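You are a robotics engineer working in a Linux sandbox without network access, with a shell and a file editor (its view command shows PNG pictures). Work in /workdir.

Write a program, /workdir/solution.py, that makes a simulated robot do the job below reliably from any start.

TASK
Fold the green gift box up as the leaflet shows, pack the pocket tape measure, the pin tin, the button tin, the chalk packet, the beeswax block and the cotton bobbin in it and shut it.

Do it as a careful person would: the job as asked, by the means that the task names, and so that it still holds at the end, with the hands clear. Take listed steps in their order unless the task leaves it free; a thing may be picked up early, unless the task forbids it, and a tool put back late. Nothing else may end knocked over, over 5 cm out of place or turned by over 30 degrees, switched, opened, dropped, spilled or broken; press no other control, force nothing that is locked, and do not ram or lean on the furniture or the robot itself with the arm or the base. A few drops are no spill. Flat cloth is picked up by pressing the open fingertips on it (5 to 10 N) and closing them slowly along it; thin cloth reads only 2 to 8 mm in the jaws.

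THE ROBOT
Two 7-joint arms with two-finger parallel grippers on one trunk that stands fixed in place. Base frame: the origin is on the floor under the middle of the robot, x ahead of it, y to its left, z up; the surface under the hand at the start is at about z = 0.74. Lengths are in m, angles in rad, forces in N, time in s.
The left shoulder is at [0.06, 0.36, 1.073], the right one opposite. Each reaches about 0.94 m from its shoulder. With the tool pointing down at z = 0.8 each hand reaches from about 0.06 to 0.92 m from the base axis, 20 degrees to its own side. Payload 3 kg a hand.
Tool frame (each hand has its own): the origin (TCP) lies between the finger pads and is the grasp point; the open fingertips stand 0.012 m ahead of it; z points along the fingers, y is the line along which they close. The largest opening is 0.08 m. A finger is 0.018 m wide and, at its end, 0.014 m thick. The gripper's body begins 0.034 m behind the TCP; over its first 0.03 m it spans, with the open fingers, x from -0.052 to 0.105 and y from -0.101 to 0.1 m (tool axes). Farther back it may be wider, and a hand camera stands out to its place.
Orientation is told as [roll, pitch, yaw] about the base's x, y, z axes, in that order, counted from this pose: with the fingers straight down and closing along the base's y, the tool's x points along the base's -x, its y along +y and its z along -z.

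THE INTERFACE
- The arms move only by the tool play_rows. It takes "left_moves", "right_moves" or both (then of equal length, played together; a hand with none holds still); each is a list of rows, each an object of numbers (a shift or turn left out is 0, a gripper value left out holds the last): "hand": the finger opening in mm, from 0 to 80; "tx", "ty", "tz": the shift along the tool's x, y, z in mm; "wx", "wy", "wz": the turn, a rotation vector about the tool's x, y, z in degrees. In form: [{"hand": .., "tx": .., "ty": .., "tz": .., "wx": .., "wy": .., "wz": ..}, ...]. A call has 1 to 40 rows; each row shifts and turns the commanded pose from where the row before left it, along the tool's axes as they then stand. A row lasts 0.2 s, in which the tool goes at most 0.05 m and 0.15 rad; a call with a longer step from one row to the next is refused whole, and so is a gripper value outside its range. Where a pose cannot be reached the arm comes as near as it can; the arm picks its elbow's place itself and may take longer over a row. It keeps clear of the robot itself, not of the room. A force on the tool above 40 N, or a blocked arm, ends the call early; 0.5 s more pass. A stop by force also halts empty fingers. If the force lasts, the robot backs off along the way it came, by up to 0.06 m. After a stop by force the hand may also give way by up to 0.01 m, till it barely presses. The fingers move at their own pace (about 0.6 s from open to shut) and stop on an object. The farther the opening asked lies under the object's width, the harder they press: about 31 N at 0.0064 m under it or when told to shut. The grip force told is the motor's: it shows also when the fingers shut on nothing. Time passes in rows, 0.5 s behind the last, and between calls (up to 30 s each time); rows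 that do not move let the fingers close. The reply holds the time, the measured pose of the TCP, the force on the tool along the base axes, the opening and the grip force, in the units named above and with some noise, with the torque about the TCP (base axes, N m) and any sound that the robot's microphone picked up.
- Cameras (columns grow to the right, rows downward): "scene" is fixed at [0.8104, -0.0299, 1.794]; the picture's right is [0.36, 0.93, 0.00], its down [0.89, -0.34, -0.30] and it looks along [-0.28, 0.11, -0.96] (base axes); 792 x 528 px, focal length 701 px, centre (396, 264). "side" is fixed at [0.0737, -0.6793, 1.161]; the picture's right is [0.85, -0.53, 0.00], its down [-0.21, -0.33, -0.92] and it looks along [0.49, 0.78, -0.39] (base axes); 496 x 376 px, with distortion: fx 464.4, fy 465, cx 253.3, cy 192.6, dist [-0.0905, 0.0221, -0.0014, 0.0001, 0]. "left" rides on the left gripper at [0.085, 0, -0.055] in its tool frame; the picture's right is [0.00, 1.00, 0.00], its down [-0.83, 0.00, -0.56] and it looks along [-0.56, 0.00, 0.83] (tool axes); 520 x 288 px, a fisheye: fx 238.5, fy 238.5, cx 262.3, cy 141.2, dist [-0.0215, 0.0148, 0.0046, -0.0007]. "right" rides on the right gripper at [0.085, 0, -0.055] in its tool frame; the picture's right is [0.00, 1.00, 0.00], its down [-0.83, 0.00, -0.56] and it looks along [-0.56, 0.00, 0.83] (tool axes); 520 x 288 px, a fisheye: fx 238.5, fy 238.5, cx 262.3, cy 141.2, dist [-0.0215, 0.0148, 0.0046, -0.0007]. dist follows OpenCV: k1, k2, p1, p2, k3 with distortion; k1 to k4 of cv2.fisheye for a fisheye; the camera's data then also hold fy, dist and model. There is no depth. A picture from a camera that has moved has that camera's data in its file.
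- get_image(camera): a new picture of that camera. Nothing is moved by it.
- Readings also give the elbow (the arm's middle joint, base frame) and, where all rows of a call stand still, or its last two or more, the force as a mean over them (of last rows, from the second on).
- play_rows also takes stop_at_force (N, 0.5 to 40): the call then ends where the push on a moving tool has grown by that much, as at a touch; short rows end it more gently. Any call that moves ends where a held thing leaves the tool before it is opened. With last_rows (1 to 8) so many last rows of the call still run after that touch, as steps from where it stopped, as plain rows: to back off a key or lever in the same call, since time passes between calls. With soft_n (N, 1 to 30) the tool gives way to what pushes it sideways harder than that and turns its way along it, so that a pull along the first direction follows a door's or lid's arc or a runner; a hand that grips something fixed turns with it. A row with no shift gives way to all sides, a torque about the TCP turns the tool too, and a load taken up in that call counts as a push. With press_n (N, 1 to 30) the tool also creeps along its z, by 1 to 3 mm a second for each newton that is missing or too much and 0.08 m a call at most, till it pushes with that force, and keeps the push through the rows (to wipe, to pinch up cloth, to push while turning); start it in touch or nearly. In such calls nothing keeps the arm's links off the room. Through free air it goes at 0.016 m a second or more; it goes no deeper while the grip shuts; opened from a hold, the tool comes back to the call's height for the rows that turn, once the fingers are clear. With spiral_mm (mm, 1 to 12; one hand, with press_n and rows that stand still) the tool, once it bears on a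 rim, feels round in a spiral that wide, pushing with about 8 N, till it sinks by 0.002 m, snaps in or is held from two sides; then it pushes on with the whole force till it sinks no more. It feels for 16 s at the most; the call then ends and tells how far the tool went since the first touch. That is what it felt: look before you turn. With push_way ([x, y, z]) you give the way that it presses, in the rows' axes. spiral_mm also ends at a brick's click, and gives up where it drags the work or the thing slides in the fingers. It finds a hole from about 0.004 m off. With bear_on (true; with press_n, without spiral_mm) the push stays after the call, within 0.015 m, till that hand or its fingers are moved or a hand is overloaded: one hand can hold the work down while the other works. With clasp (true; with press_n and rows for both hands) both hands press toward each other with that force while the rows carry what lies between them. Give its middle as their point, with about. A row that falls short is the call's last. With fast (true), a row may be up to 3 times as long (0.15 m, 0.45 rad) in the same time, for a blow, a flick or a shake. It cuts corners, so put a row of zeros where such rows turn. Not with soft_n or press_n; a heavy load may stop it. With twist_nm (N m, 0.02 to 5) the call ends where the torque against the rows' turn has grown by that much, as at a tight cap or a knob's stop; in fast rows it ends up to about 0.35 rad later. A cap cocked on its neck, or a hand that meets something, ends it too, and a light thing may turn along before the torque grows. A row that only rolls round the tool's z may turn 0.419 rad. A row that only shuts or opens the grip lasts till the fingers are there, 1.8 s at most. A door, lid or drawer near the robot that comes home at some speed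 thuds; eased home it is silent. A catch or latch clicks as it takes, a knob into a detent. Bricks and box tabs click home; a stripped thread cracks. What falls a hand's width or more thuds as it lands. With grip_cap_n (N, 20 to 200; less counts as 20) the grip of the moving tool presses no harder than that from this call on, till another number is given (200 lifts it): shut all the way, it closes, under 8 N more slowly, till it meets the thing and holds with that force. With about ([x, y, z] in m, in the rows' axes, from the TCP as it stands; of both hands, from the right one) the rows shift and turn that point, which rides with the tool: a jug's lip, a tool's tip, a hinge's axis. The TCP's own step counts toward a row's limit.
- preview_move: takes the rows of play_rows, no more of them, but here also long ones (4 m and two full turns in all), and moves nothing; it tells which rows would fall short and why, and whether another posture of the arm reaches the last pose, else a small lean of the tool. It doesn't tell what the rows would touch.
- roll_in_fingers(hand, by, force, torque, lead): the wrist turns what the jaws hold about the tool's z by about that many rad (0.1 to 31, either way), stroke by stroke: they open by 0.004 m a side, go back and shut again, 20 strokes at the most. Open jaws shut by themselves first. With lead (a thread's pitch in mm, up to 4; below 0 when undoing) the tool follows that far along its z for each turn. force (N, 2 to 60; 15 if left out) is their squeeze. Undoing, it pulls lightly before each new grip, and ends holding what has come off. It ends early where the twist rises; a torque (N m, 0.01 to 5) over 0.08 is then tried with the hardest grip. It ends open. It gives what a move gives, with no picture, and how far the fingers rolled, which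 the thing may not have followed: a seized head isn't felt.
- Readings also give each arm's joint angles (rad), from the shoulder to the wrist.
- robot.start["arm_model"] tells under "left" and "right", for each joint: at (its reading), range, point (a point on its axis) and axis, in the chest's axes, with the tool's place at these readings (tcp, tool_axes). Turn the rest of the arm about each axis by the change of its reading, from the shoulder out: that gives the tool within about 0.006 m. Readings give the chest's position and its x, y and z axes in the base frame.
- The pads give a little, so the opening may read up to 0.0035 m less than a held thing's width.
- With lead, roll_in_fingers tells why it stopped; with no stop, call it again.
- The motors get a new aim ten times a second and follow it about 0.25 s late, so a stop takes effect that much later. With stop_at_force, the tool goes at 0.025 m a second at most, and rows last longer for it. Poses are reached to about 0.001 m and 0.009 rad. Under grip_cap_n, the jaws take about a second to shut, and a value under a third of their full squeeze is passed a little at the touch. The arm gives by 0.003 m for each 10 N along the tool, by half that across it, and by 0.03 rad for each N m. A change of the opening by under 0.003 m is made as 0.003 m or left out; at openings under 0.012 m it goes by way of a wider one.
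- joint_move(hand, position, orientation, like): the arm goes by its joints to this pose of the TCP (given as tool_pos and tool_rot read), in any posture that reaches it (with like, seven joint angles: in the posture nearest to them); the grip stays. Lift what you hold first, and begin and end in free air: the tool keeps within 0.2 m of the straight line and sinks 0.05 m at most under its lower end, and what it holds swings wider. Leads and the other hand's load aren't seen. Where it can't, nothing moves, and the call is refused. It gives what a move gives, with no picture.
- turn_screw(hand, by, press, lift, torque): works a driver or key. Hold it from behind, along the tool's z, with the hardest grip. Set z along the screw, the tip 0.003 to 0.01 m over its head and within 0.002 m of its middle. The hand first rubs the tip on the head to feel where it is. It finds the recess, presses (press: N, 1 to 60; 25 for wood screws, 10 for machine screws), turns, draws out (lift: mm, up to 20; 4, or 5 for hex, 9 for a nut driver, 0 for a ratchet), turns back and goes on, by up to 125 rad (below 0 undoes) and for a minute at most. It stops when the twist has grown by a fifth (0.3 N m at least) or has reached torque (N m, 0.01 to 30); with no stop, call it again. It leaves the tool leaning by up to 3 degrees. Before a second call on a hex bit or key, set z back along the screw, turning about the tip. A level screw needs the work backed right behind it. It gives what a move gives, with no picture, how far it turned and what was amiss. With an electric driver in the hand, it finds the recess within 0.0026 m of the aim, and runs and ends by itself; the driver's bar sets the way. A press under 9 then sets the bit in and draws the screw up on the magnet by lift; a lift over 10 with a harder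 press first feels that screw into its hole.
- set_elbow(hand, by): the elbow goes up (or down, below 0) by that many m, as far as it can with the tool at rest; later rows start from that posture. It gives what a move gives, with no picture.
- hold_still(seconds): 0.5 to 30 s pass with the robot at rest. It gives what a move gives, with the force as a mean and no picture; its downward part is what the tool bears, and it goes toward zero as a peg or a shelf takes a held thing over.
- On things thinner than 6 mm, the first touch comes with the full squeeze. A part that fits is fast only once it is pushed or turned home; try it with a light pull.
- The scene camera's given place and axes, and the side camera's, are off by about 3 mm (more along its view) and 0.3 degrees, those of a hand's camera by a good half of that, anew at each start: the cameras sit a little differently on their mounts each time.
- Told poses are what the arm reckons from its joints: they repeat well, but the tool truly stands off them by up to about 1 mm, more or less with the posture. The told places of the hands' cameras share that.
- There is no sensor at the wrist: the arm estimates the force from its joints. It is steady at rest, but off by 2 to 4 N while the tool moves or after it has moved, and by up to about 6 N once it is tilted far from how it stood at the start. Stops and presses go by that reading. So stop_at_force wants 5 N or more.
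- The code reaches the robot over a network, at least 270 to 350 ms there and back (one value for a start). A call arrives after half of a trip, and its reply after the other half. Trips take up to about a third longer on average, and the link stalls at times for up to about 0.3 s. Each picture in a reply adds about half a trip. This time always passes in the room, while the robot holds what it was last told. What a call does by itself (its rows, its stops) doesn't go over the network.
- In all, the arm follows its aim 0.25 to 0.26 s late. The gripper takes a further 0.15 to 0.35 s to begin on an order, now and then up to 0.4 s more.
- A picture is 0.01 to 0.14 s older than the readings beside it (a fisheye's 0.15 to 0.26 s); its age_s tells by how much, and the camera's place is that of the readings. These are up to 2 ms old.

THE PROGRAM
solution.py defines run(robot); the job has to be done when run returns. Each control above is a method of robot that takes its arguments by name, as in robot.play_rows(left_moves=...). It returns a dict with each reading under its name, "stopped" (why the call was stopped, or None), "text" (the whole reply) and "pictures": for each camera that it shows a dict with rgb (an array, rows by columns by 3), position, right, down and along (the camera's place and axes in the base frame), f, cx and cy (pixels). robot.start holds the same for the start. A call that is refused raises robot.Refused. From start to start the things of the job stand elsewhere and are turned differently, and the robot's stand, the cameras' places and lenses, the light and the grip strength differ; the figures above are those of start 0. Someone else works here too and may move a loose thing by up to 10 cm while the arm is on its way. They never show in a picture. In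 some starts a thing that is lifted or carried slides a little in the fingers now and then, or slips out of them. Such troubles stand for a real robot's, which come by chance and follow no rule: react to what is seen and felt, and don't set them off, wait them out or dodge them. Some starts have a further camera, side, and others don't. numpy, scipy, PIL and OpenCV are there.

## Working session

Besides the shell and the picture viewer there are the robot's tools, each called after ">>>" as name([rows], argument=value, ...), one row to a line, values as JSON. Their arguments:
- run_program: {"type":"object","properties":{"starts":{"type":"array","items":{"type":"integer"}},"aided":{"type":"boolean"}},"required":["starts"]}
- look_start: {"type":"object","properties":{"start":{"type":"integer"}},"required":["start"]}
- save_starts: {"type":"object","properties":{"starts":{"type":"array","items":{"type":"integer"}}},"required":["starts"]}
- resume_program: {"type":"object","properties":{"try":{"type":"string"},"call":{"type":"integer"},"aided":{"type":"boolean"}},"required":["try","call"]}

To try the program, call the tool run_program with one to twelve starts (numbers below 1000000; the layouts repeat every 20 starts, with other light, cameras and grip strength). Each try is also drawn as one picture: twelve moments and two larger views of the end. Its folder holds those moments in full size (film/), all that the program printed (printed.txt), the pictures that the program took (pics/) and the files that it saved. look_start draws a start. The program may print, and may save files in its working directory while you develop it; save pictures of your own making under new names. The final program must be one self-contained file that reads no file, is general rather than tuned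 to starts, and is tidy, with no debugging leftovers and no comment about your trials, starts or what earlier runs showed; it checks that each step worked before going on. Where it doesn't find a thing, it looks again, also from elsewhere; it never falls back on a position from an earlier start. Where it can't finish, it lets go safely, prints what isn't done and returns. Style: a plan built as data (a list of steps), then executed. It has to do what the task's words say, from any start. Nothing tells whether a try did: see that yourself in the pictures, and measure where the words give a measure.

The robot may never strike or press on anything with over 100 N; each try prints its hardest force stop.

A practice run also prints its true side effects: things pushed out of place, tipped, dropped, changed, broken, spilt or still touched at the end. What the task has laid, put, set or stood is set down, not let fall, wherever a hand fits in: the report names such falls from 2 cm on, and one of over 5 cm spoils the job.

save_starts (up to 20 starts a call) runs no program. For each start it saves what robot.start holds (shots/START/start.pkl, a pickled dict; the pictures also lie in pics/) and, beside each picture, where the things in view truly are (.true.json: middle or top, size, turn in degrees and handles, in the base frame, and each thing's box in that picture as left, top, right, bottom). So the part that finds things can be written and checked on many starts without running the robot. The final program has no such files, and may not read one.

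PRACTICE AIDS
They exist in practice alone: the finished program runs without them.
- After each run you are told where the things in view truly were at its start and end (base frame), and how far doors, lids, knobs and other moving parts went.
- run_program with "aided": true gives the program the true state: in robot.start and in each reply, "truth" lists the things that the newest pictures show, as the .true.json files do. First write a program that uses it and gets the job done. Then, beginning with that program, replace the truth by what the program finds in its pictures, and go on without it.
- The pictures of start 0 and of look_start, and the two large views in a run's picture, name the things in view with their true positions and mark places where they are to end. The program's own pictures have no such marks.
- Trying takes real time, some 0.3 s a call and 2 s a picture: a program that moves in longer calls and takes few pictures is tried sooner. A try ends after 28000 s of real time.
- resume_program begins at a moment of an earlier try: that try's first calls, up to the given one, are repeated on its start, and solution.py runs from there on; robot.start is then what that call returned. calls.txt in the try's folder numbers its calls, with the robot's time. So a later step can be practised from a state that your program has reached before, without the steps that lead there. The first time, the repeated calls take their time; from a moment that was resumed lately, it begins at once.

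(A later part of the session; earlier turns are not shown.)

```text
truly, at the end (base frame, m): green gift box middle [0.479, 0.126, 0.742], turned -6.0 degrees; pocket tape measure middle [0.475, -0.134, 0.749], turned 127.0 degrees; green gift box inside top [0.48, 0.128, 0.743], turned -6.0 degrees; pin tin middle [0.318, -0.18, 0.748], turned -145.0 degrees; button tin middle [0.539, -0.347, 0.749], turned 169.0 degrees; chalk packet middle [0.567, -0.261, 0.748], turned -68.0 degrees; beeswax block middle [0.568, -0.111, 0.749], turned -63.0 degrees; cotton bobbin middle [0.379, -0.286, 0.749], turned 94.0 degrees; green gift box lid flap middle [0.513, 0.429, 0.742], turned to 0.6 degrees (shut 90.0, open 0.0); green gift box left lid wing middle [0.397, 0.348, 0.742], turned to 0.0 degrees (shut 90.0, open 0.0); green gift box lid middle [0.502, 0.333, 0.741], turned to 0.0 degrees (shut 90.0, open 0.0); green gift box right lid wing middle [0.608, 0.324, 0.742], turned to 0.1 degrees (shut 90.0, open 0.0); green gift box wall top middle [0.471, 0.048, 0.792], turned to 86.3 degrees (shut 90.0, open 0.0); green gift box front wall middle [0.47, 0.045, 0.767], turned to 89.4 degrees (shut 90.0, open 0.0); green gift box inner wall middle [0.471, 0.052, 0.767], turned to 92.8 degrees (shut 90.0, open 0.0); green gift box right front ear middle [0.533, 0.041, 0.767], turned to 89.6 degrees (shut 90.0, open 0.0)
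truly, parts that move: green gift box front wall turns from 90 (shut) to 0 (open) degrees: -0 at the start, -0 to 91 on the way, 89.4 at the end; green gift box wall top turns from 90 (shut) to 0 (open) degrees: -0 at the start, -0 to 96.6 on the way, 86.3 at the end; green gift box inner wall turns from 90 (shut) to 0 (open) degrees: -0 at the start, -0 to 106.5 on the way, 92.8 at the end; green gift box right front ear turns from 90 (shut) to 0 (open) degrees: -0 at the start, -9.7 to 138.6 on the way, 89.6 at the end; green gift box right side turns from 90 (shut) to 0 (open) degrees: 0 at the start, 0 to 140.8 on the way, 89.3 at the end; green gift box left front ear turns from 90 (shut) to 0 (open) degrees: -0 at the start, -9.7 to 139.5 on the way, 89.6 at the end; green gift box left side turns from 90 (shut) to 0 (open) degrees: 0 at the start, 0 to 140.8 on the way, 89 at the end; green gift box back wall turns from 90 (shut) to 0 (open) degrees: -0 at the start, -0.8 to 0.1 on the way, -0 at the end
crease the near wing: the left hand falls short of its pose
crease the near wing: the left hand falls short of its pose
crease the near wing: stopped in row 2 (left hand): the arm was blocked (arm near the robot's body); the comma
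crease the near wing: stopped in row 7 (left hand): the force on the tool passed its limit at 40 N (the readin
Not done from 12 crease the near wing

start 230: the program ran to its end; ended at 1025 s after 412 calls; force stops 3, the hardest at 40 N; side effects: none; picture: runs/085_start230/film.png
truly, at the start (base frame, m): green gift box middle [0.541, 0.23, 0.741], turned -50.0 degrees; pocket tape measure middle [0.407, -0.094, 0.749], turned -110.0 degrees; green gift box inside top [0.542, 0.231, 0.743], turned -50.0 degrees; pin tin middle [0.464, -0.187, 0.748], turned -94.0 degrees; button tin middle [0.603, -0.043, 0.749], turned -29.0 degrees; chalk packet middle [0.648, 0.033, 0.748], turned 9.0 degrees; beeswax block middle [0.53, -0.216, 0.749], turned -94.0 degrees; cotton bobbin middle [0.616, -0.239, 0.749], turned -122.0 degrees; green gift box left side middle [0.466, 0.32, 0.741], turned to 0.0 degrees (shut 90.0, open 0.0); green gift box front wall middle [0.458, 0.162, 0.741], turned to -0.0 degrees (shut 90.0, open 0.0); green gift box back wall middle [0.623, 0.298, 0.741], turned to -0.0 degrees (shut 90.0, open 0.0); green gift box left front ear middle [0.384, 0.251, 0.741], turned to -0.0 degrees (shut 90.0, open 0.0); green gift box left back ear middle [0.549, 0.388, 0.741], turned to 0.0 degrees (shut 90.0, open 0.0); green gift box wall top middle [0.437, 0.144, 0.741], turned to -0.0 degrees (shut 90.0, open 0.0); green gift box right side middle [0.615, 0.14, 0.741], turned to 0.0 degrees (shut 90.0, open 0.0); green gift box inner wall middle [0.415, 0.126, 0.741], turned to -0.0 degrees (shut 90.0, open 0.0)
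truly, at the end (base frame, m): green gift box middle [0.482, 0.168, 0.741], turned 3.0 degrees; pocket tape measure middle [0.43, 0.141, 0.752], turned -115.0 degrees; green gift box inside top [0.481, 0.17, 0.743], turned 3.0 degrees; pin tin middle [0.422, 0.206, 0.751], turned -88.0 degrees; button tin middle [0.537, 0.139, 0.752], turned -25.0 degrees; chalk packet middle [0.537, 0.21, 0.751], turned 93.0 degrees; beeswax block middle [0.48, 0.214, 0.752], turned -88.0 degrees; cotton bobbin middle [0.482, 0.15, 0.752], turned -114.0 degrees; green gift box wall top middle [0.485, 0.09, 0.792], turned to 89.2 degrees (shut 90.0, open 0.0); green gift box front wall middle [0.485, 0.086, 0.767], turned to 89.4 degrees (shut 90.0, open 0.0); green gift box inner wall middle [0.485, 0.093, 0.767], turned to 90.0 degrees (shut 90.0, open 0.0); green gift box lid flap middle [0.478, 0.243, 0.94], turned to 57.2 degrees (shut 90.0, open 0.0); green gift box left front ear middle [0.423, 0.087, 0.767], turned to 89.6 degrees (shut 90.0, open 0.0); green gift box right front ear middle [0.548, 0.093, 0.767], turned to 89.6 degrees (shut 90.0, open 0.0); green gift box left side middle [0.39, 0.164, 0.767], turned to 89.2 degrees (shut 90.0, open 0.0); green gift box left lid wing middle [0.391, 0.248, 0.856], turned to 90.6 degrees (shut 90.0, open 0.0)
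truly, parts that move: green gift box left side turns from 90 (shut) to 0 (open) degrees: 0 at the start, 0 to 141.2 on the way, 89.2 at the end; green gift box front wall turns from 90 (shut) to 0 (open) degrees: -0 at the start, -0 to 91.3 on the way, 89.4 at the end; green gift box back wall turns from 90 (shut) to 0 (open) degrees: -0 at the start, -0.9 to 90.5 on the way, 85.3 at the end; green gift box left front ear turns from 90 (shut) to 0 (open) degrees: -0 at the start, -10.5 to 139.5 on the way, 89.6 at the end; green gift box left back ear turns from 90 (shut) to 0 (open) degrees: 0 at the start, -10.7 to 144 on the way, 89.2 at the end; green gift box wall top turns from 90 (shut) to 0 (open) degrees: -0 at the start, -0 to 97.2 on the way, 89.2 at the end; green gift box right side turns from 90 (shut) to 0 (open) degrees: 0 at the start, 0 to 139 on the way, 89.2 at the end; green gift box inner wall turns from 90 (shut) to 0 (open) degrees: -0 at the start, -0 to 100.7 on the way, 90 at the end
crease the near wing: stopped in row 9 (left hand): the force on the tool passed its limit at 40 N (the readin
crease the near wing: stopped in row 7 (left hand): the force on the tool passed its limit at 40 N (the readin
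done

start 231: the program ran to its end; ended at 551 s after 229 calls; force stops 3, the hardest at 40 N; side effects: none; picture: runs/085_start231/film.png
truly, at the start (base frame, m): green gift box middle [0.501, 0.095, 0.741], turned 2.0 degrees; pocket tape measure middle [0.587, -0.342, 0.749], turned -22.0 degrees; green gift box inside top [0.501, 0.097, 0.743], turned 2.0 degrees; pin tin middle [0.53, -0.19, 0.748], turned 149.0 degrees; button tin middle [0.464, -0.265, 0.749], turned -102.0 degrees; chalk packet middle [0.452, -0.161, 0.748], turned 87.0 degrees; beeswax block middle [0.666, -0.098, 0.749], turned 93.0 degrees; cotton bobbin middle [0.708, -0.276, 0.749], turned 39.0 degrees; green gift box right side middle [0.618, 0.099, 0.741], turned to 0.0 degrees (shut 90.0, open 0.0); green gift box right back ear middle [0.614, 0.205, 0.741], turned to 0.0 degrees (shut 90.0, open 0.0); green gift box back wall middle [0.497, 0.202, 0.741], turned to -0.0 degrees (shut 90.0, open 0.0); green gift box right front ear middle [0.621, -0.008, 0.741], turned to -0.0 degrees (shut 90.0, open 0.0); green gift box right lid wing middle [0.6, 0.31, 0.741], turned to 0.0 degrees (shut 90.0, open 0.0); green gift box front wall middle [0.504, -0.011, 0.741], turned to -0.0 degrees (shut 90.0, open 0.0); green gift box lid middle [0.494, 0.304, 0.741], turned to 0.0 degrees (shut 90.0, open 0.0); leaflet middle [0.896, 0.062, 0.873], turned -76.0 degrees
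truly, at the end (base frame, m): green gift box middle [0.523, 0.091, 0.742], turned -7.0 degrees; pocket tape measure middle [0.587, -0.342, 0.749], turned -22.0 degrees; green gift box inside top [0.523, 0.093, 0.743], turned -7.0 degrees; pin tin middle [0.53, -0.19, 0.748], turned 149.0 degrees; button tin middle [0.464, -0.265, 0.749], turned -102.0 degrees; chalk packet middle [0.452, -0.161, 0.748], turned 87.0 degrees; beeswax block middle [0.666, -0.098, 0.749], turned 93.0 degrees; cotton bobbin middle [0.708, -0.276, 0.749], turned 39.0 degrees; green gift box lid flap middle [0.563, 0.394, 0.742], turned to 0.0 degrees (shut 90.0, open 0.0); green gift box left lid wing middle [0.445, 0.315, 0.742], turned to 0.0 degrees (shut 90.0, open 0.0); green gift box wall top middle [0.513, 0.013, 0.792], turned to 82.7 degrees (shut 90.0, open 0.0); green gift box front wall middle [0.512, 0.01, 0.767], turned to 89.5 degrees (shut 90.0, open 0.0); green gift box lid middle [0.55, 0.298, 0.741], turned to 0.0 degrees (shut 90.0, open 0.0); green gift box left front ear middle [0.451, 0.021, 0.767], turned to 89.6 degrees (shut 90.0, open 0.0); green gift box inner wall middle [0.513, 0.017, 0.768], turned to 96.4 degrees (shut 90.0, open 0.0); green gift box right front ear middle [0.575, 0.005, 0.767], turned to 89.6 degrees (shut 90.0, open 0.0)
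truly, parts that move: green gift box right side turns from 90 (shut) to 0 (open) degrees: 0 at the start, 0 to 139.5 on the way, 88.9 at the end; green gift box right back ear turns from 90 (shut) to 0 (open) degrees: 0 at the start, -7.3 to 143.2 on the way, 82.8 at the end; green gift box back wall turns from 90 (shut) to 0 (open) degrees: -0 at the start, -1.4 to 0.1 on the way, -0 at the end; green gift box right front ear turns from 90 (shut) to 0 (open) degrees: -0 at the start, -7 to 139.3 on the way, 89.6 at the end; green gift box right lid wing turns from 90 (shut) to 0 (open) degrees: 0 at the start, 0 to 0.2 on the way, 0.2 at the end; green gift box front wall turns from 90 (shut) to 0 (open) degrees: -0 at the start, -0 to 91.7 on the way, 89.5 at the end; green gift box lid turns from 90 (shut) to 0 (open) degrees: 0 at the start, 0 to 1.1 on the way, 0 at the end; green gift box left back ear turns from 90 (shut) to 0 (open) degrees: 0 at the start, -10.4 to 145.7 on the way, 84.1 at the end
crease the near wing: stopped in row 3 (left hand): the arm was blocked (forearm on the other arm); the comman
crease the near wing: stopped in row 13 (left hand): the force on the tool passed its limit at 40 N (the readi
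crease the near wing: stopped in row 9 (left hand): the force on the tool passed its limit at 40 N (the readin
crease the near wing: stopped in row 9 (left hand): the force on the tool passed its limit at 40 N (the readin
Not done from 12 crease the near wing

start 233: the program ran to its end; ended at 982 s after 410 calls; force stops 0; side effects: none; picture: runs/085_start233/film.png
truly, at the start (base frame, m): green gift box middle [0.602, 0.271, 0.741], turned 30.0 degrees; pocket tape measure middle [0.636, -0.077, 0.749], turned 81.0 degrees; green gift box inside top [0.601, 0.272, 0.743], turned 30.0 degrees; pin tin middle [0.776, -0.123, 0.748], turned 25.0 degrees; button tin middle [0.561, -0.007, 0.749], turned 72.0 degrees; chalk packet middle [0.719, 0.041, 0.748], turned -55.0 degrees; beeswax block middle [0.819, -0.049, 0.749], turned 16.0 degrees; cotton bobbin middle [0.691, -0.161, 0.749], turned -66.0 degrees; green gift box front wall middle [0.656, 0.178, 0.741], turned to -0.0 degrees (shut 90.0, open 0.0); green gift box wall top middle [0.67, 0.154, 0.741], turned to -0.0 degrees (shut 90.0, open 0.0); green gift box right side middle [0.703, 0.329, 0.741], turned to 0.0 degrees (shut 90.0, open 0.0); green gift box right front ear middle [0.757, 0.237, 0.741], turned to -0.0 degrees (shut 90.0, open 0.0); green gift box inner wall middle [0.684, 0.13, 0.741], turned to -0.0 degrees (shut 90.0, open 0.0); green gift box left side middle [0.501, 0.212, 0.741], turned to 0.0 degrees (shut 90.0, open 0.0); green gift box back wall middle [0.548, 0.363, 0.741], turned to -0.0 degrees (shut 90.0, open 0.0); green gift box left front ear middle [0.555, 0.119, 0.741], turned to -0.0 degrees (shut 90.0, open 0.0)
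truly, at the end (base frame, m): green gift box middle [0.535, 0.144, 0.741], turned -4.0 degrees; pocket tape measure middle [0.483, 0.118, 0.752], turned 87.0 degrees; green gift box inside top [0.535, 0.145, 0.743], turned -4.0 degrees; pin tin middle [0.481, 0.184, 0.751], turned 86.0 degrees; button tin middle [0.586, 0.106, 0.752], turned 69.0 degrees; chalk packet middle [0.594, 0.177, 0.751], turned -94.0 degrees; beeswax block middle [0.537, 0.185, 0.752], turned 85.0 degrees; cotton bobbin middle [0.535, 0.121, 0.752], turned -68.0 degrees; green gift box wall top middle [0.529, 0.065, 0.792], turned to 85.9 degrees (shut 90.0, open 0.0); green gift box front wall middle [0.529, 0.062, 0.767], turned to 89.4 degrees (shut 90.0, open 0.0); green gift box inner wall middle [0.53, 0.069, 0.767], turned to 93.3 degrees (shut 90.0, open 0.0); green gift box lid flap middle [0.53, 0.074, 0.765], turned to 85.2 degrees (shut 90.0, open 0.0); green gift box left front ear middle [0.467, 0.07, 0.767], turned to 89.6 degrees (shut 90.0, open 0.0); green gift box right front ear middle [0.592, 0.061, 0.767], turned to 89.6 degrees (shut 90.0, open 0.0); green gift box lid middle [0.536, 0.151, 0.789], turned to 94.5 degrees (shut 90.0, open 0.0); green gift box left lid wing middle [0.448, 0.155, 0.769], turned to 88.4 degrees (shut 90.0, open 0.0)
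truly, parts that move: green gift box front wall turns from 90 (shut) to 0 (open) degrees: -0 at the start, -0 to 92.4 on the way, 89.4 at the end; green gift box wall top turns from 90 (shut) to 0 (open) degrees: -0 at the start, -0 to 96.9 on the way, 85.9 at the end; green gift box right side turns from 90 (shut) to 0 (open) degrees: 0 at the start, 0 to 139.5 on the way, 89.6 at the end; green gift box right front ear turns from 90 (shut) to 0 (open) degrees: -0 at the start, -6.9 to 138.9 on the way, 89.6 at the end; green gift box inner wall turns from 90 (shut) to 0 (open) degrees: -0 at the start, -0 to 108.4 on the way, 93.3 at the end; green gift box left side turns from 90 (shut) to 0 (open) degrees: 0 at the start, 0 to 139.8 on the way, 89.6 at the end; green gift box back wall turns from 90 (shut) to 0 (open) degrees: -0 at the start, -0.2 to 90.5 on the way, 87.6 at the end; green gift box left front ear turns from 90 (shut) to 0 (open) degrees: -0 at the start, -7.6 to 138.1 on the way, 89.6 at the end
done

start 236: the program ran to its end; ended at 712 s after 305 calls; force stops 7, the hardest at 40 N; side effects: none; picture: runs/085_start236/film.png
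truly, at the start (base frame, m): green gift box middle [0.509, 0.208, 0.741], turned 19.0 degrees; pocket tape measure middle [0.35, -0.023, 0.749], turned -113.0 degrees; green gift box inside top [0.509, 0.209, 0.743], turned 19.0 degrees; pin tin middle [0.459, -0.241, 0.748], turned -135.0 degrees; button tin middle [0.349, -0.13, 0.749], turned 118.0 degrees; chalk packet middle [0.636, -0.178, 0.748], turned 127.0 degrees; beeswax block middle [0.524, -0.093, 0.749], turned -106.0 degrees; cotton bobbin middle [0.442, -0.161, 0.749], turned 69.0 degrees; leaflet middle [0.771, 0.281, 0.873], turned -83.0 degrees; green gift box right front ear middle [0.654, 0.144, 0.741], turned to -0.0 degrees (shut 90.0, open 0.0); green gift box right side middle [0.62, 0.246, 0.741], turned to 0.0 degrees (shut 90.0, open 0.0); green gift box front wall middle [0.544, 0.107, 0.741], turned to -0.0 degrees (shut 90.0, open 0.0); green gift box wall top middle [0.553, 0.08, 0.741], turned to -0.0 degrees (shut 90.0, open 0.0); green gift box inner wall middle [0.562, 0.054, 0.741], turned to -0.0 degrees (shut 90.0, open 0.0); green gift box right back ear middle [0.585, 0.346, 0.741], turned to 0.0 degrees (shut 90.0, open 0.0); green gift box back wall middle [0.474, 0.309, 0.741], turned to -0.0 degrees (shut 90.0, open 0.0)
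truly, at the end (base frame, m): green gift box middle [0.499, 0.204, 0.742], turned -4.0 degrees; pocket tape measure middle [0.35, -0.023, 0.749], turned -113.0 degrees; green gift box inside top [0.499, 0.206, 0.743], turned -4.0 degrees; pin tin middle [0.459, -0.241, 0.748], turned -135.0 degrees; button tin middle [0.349, -0.13, 0.749], turned 118.0 degrees; chalk packet middle [0.636, -0.178, 0.748], turned 127.0 degrees; beeswax block middle [0.524, -0.093, 0.749], turned -106.0 degrees; cotton bobbin middle [0.442, -0.161, 0.749], turned 69.0 degrees; green gift box lid flap middle [0.521, 0.509, 0.742], turned to 0.1 degrees (shut 90.0, open 0.0); green gift box left lid wing middle [0.408, 0.423, 0.742], turned to 0.0 degrees (shut 90.0, open 0.0); green gift box lid middle [0.514, 0.412, 0.741], turned to 0.0 degrees (shut 90.0, open 0.0); green gift box left back ear middle [0.441, 0.29, 0.767], turned to 84.3 degrees (shut 90.0, open 0.0); green gift box right lid wing middle [0.62, 0.408, 0.742], turned to 0.1 degrees (shut 90.0, open 0.0); green gift box back wall middle [0.507, 0.311, 0.742], turned to -0.0 degrees (shut 90.0, open 0.0); green gift box right back ear middle [0.569, 0.281, 0.767], turned to 83.5 degrees (shut 90.0, open 0.0); green gift box left side middle [0.408, 0.211, 0.767], turned to 89.2 degrees (shut 90.0, open 0.0)
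truly, parts that move: green gift box right front ear turns from 90 (shut) to 0 (open) degrees: -0 at the start, -7 to 139.8 on the way, 89.6 at the end; green gift box right side turns from 90 (shut) to 0 (open) degrees: 0 at the start, 0 to 139.5 on the way, 88.8 at the end; green gift box front wall turns from 90 (shut) to 0 (open) degrees: -0 at the start, -0 to 91.3 on the way, 89.5 at the end; green gift box wall top turns from 90 (shut) to 0 (open) degrees: -0 at the start, -0 to 97.1 on the way, 81.1 at the end; green gift box inner wall turns from 90 (shut) to 0 (open) degrees: -0 at the start, -0 to 110.5 on the way, 98 at the end; green gift box right back ear turns from 90 (shut) to 0 (open) degrees: 0 at the start, -7.2 to 144.5 on the way, 83.5 at the end; green gift box back wall turns from 90 (shut) to 0 (open) degrees: -0 at the start, -0.1 to 0.4 on the way, -0 at the end; green gift box lid turns from 90 (shut) to 0 (open) degrees: 0 at the start, -0.1 to 0.1 on the way, 0 at the end
crease the near wing: the left hand falls short of its pose
crease the near wing: stopped in row 3 (right hand): the force on the tool passed its limit at 40 N (the readi
crease the near wing: stopped in row 10 (left hand): the force on the tool passed its limit at 40 N (the readi
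crease the near wing: stopped in row 8 (left hand): the force on the tool passed its limit at 40 N (the readin
Not done from 12 crease the near wing

start 237: the program ran to its end; ended at 1224 s after 508 calls; force stops 6, the hardest at 40 N; side effects: none; picture: runs/085_start237/film.png
truly, at the start (base frame, m): green gift box middle [0.465, 0.271, 0.741], turned -9.0 degrees; pocket tape measure middle [0.713, -0.113, 0.749], turned -101.0 degrees; green gift box inside top [0.465, 0.273, 0.743], turned -9.0 degrees; pin tin middle [0.597, 0.062, 0.748], turned -83.0 degrees; button tin middle [0.535, -0.146, 0.749], turned -107.0 degrees; chalk packet middle [0.636, -0.05, 0.748], turned -146.0 degrees; beeswax block middle [0.721, 0.155, 0.749], turned -69.0 degrees; cotton bobbin middle [0.683, 0.024, 0.749], turned 108.0 degrees; green gift box right side middle [0.58, 0.254, 0.741], turned to 0.0 degrees (shut 90.0, open 0.0); green gift box back wall middle [0.481, 0.377, 0.741], turned to -0.0 degrees (shut 90.0, open 0.0); green gift box right back ear middle [0.596, 0.359, 0.741], turned to 0.0 degrees (shut 90.0, open 0.0); green gift box front wall middle [0.449, 0.165, 0.741], turned to -0.0 degrees (shut 90.0, open 0.0); green gift box right front ear middle [0.564, 0.147, 0.741], turned to -0.0 degrees (shut 90.0, open 0.0); green gift box left side middle [0.349, 0.288, 0.741], turned to -0.0 degrees (shut 90.0, open 0.0); green gift box wall top middle [0.445, 0.137, 0.741], turned to -0.0 degrees (shut 90.0, open 0.0); green gift box left back ear middle [0.365, 0.393, 0.741], turned to 0.0 degrees (shut 90.0, open 0.0)
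truly, at the end (base frame, m): green gift box middle [0.462, 0.115, 0.741], turned -1.0 degrees; pocket tape measure middle [0.408, 0.083, 0.752], turned -100.0 degrees; green gift box inside top [0.462, 0.116, 0.743], turned -1.0 degrees; pin tin middle [0.403, 0.151, 0.751], turned -92.0 degrees; button tin middle [0.511, 0.075, 0.752], turned -115.0 degrees; chalk packet middle [0.516, 0.15, 0.751], turned -91.0 degrees; beeswax block middle [0.459, 0.156, 0.752], turned -91.0 degrees; cotton bobbin middle [0.461, 0.091, 0.752], turned 110.0 degrees; green gift box wall top middle [0.46, 0.036, 0.791], turned to 94.1 degrees (shut 90.0, open 0.0); green gift box front wall middle [0.46, 0.033, 0.767], turned to 89.5 degrees (shut 90.0, open 0.0); green gift box inner wall middle [0.46, 0.04, 0.766], turned to 85.1 degrees (shut 90.0, open 0.0); green gift box lid flap middle [0.46, 0.044, 0.767], turned to 85.8 degrees (shut 90.0, open 0.0); green gift box left front ear middle [0.397, 0.038, 0.767], turned to 89.6 degrees (shut 90.0, open 0.0); green gift box right front ear middle [0.522, 0.035, 0.767], turned to 89.6 degrees (shut 90.0, open 0.0); green gift box lid middle [0.462, 0.122, 0.79], turned to 93.9 degrees (shut 90.0, open 0.0); green gift box left lid wing middle [0.375, 0.121, 0.77], turned to 89.8 degrees (shut 90.0, open 0.0)
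truly, parts that move: green gift box right side turns from 90 (shut) to 0 (open) degrees: 0 at the start, 0 to 139.8 on the way, 89.7 at the end; green gift box back wall turns from 90 (shut) to 0 (open) degrees: -0 at the start, -0.8 to 90.5 on the way, 87.5 at the end; green gift box right back ear turns from 90 (shut) to 0 (open) degrees: 0 at the start, -7.8 to 144.9 on the way, 89.4 at the end; green gift box front wall turns from 90 (shut) to 0 (open) degrees: -0 at the start, -0 to 91.7 on the way, 89.5 at the end; green gift box right front ear turns from 90 (shut) to 0 (open) degrees: -0 at the start, -7.6 to 139.1 on the way, 89.6 at the end; green gift box left side turns from 90 (shut) to 0 (open) degrees: -0 at the start, -0 to 139.7 on the way, 89.8 at the end; green gift box wall top turns from 90 (shut) to 0 (open) degrees: -0 at the start, -0 to 97.1 on the way, 94.1 at the end; green gift box left back ear turns from 90 (shut) to 0 (open) degrees: 0 at the start, -7.6 to 144.6 on the way, 89.4 at the end
crease the near wing: stopped in row 8 (left hand): the force on the tool passed its limit at 40 N (the readin
crease the near wing: stopped in row 9 (left hand): the force on the tool passed its limit at 40 N (the readin
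crease the near wing: stopped in row 8 (left hand): the force on the tool passed its limit at 40 N (the readin
raise the back wall: stopped in row 3 (right hand): the force on the tool passed its limit at 40 N (the readin
raise the back wall: stopped in row 3 (left hand): the force on the tool passed its limit at 40 N (the reading
done

start 238: the program ran to its end; ended at 911 s after 362 calls; force stops 0; side effects: none; picture: runs/085_start238/film.png
truly, at the start (base frame, m): green gift box middle [0.569, 0.183, 0.741], turned 12.0 degrees; pocket tape measure middle [0.439, -0.01, 0.749], turned -156.0 degrees; green gift box inside top [0.569, 0.185, 0.743], turned 12.0 degrees; pin tin middle [0.516, -0.093, 0.748], turned 19.0 degrees; button tin middle [0.626, -0.182, 0.749], turned -162.0 degrees; chalk packet middle [0.621, -0.295, 0.748], turned -127.0 degrees; beeswax block middle [0.589, -0.087, 0.749], turned 72.0 degrees; cotton bobbin middle [0.709, -0.197, 0.749], turned -154.0 degrees; green gift box right back ear middle [0.661, 0.311, 0.741], turned to 0.0 degrees (shut 90.0, open 0.0); green gift box right side middle [0.684, 0.207, 0.741], turned to 0.0 degrees (shut 90.0, open 0.0); green gift box back wall middle [0.547, 0.288, 0.741], turned to -0.0 degrees (shut 90.0, open 0.0); green gift box right lid wing middle [0.629, 0.412, 0.741], turned to 0.0 degrees (shut 90.0, open 0.0); green gift box lid middle [0.526, 0.387, 0.741], turned to 0.0 degrees (shut 90.0, open 0.0); leaflet middle [0.858, 0.09, 0.873], turned -89.0 degrees; green gift box right front ear middle [0.706, 0.102, 0.741], turned to -0.0 degrees (shut 90.0, open 0.0); green gift box front wall middle [0.592, 0.079, 0.741], turned to -0.0 degrees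 (shut 90.0, open 0.0)
truly, at the end (base frame, m): green gift box middle [0.499, 0.185, 0.741], turned -2.0 degrees; pocket tape measure middle [0.448, 0.158, 0.752], turned -155.0 degrees; green gift box inside top [0.499, 0.187, 0.743], turned -2.0 degrees; pin tin middle [0.443, 0.221, 0.751], turned 87.0 degrees; button tin middle [0.553, 0.149, 0.752], turned -159.0 degrees; chalk packet middle [0.558, 0.219, 0.751], turned -92.0 degrees; beeswax block middle [0.501, 0.225, 0.752], turned 87.0 degrees; cotton bobbin middle [0.5, 0.161, 0.752], turned -151.0 degrees; green gift box wall top middle [0.496, 0.107, 0.792], turned to 84.3 degrees (shut 90.0, open 0.0); green gift box front wall middle [0.496, 0.104, 0.767], turned to 89.5 degrees (shut 90.0, open 0.0); green gift box inner wall middle [0.496, 0.111, 0.768], turned to 94.8 degrees (shut 90.0, open 0.0); green gift box lid flap middle [0.496, 0.115, 0.765], turned to 85.8 degrees (shut 90.0, open 0.0); green gift box right front ear middle [0.558, 0.105, 0.767], turned to 89.6 degrees (shut 90.0, open 0.0); green gift box left front ear middle [0.433, 0.11, 0.767], turned to 89.6 degrees (shut 90.0, open 0.0); green gift box lid middle [0.499, 0.192, 0.789], turned to 94.0 degrees (shut 90.0, open 0.0); green gift box right lid wing middle [0.584, 0.186, 0.769], turned to 95.8 degrees (shut 90.0, open 0.0)
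truly, parts that move: green gift box right back ear turns from 90 (shut) to 0 (open) degrees: 0 at the start, -6.8 to 143.4 on the way, 89.5 at the end; green gift box right side turns from 90 (shut) to 0 (open) degrees: 0 at the start, 0 to 139.3 on the way, 89.6 at the end; green gift box back wall turns from 90 (shut) to 0 (open) degrees: -0 at the start, -0.6 to 90.5 on the way, 88.1 at the end; green gift box right lid wing turns from 90 (shut) to 0 (open) degrees: 0 at the start, 0 to 162.2 on the way, 95.8 at the end; green gift box lid turns from 90 (shut) to 0 (open) degrees: 0 at the start, 0 to 94 on the way, 94 at the end; green gift box right front ear turns from 90 (shut) to 0 (open) degrees: -0 at the start, -6.7 to 139.3 on the way, 89.6 at the end; green gift box front wall turns from 90 (shut) to 0 (open) degrees: -0 at the start, -0 to 92.2 on the way, 89.5 at the end; green gift box left back ear turns from 90 (shut) to 0 (open) degrees: 0 at the start, -8.3 to 144.4 on the way, 89.5 at the end
done
```

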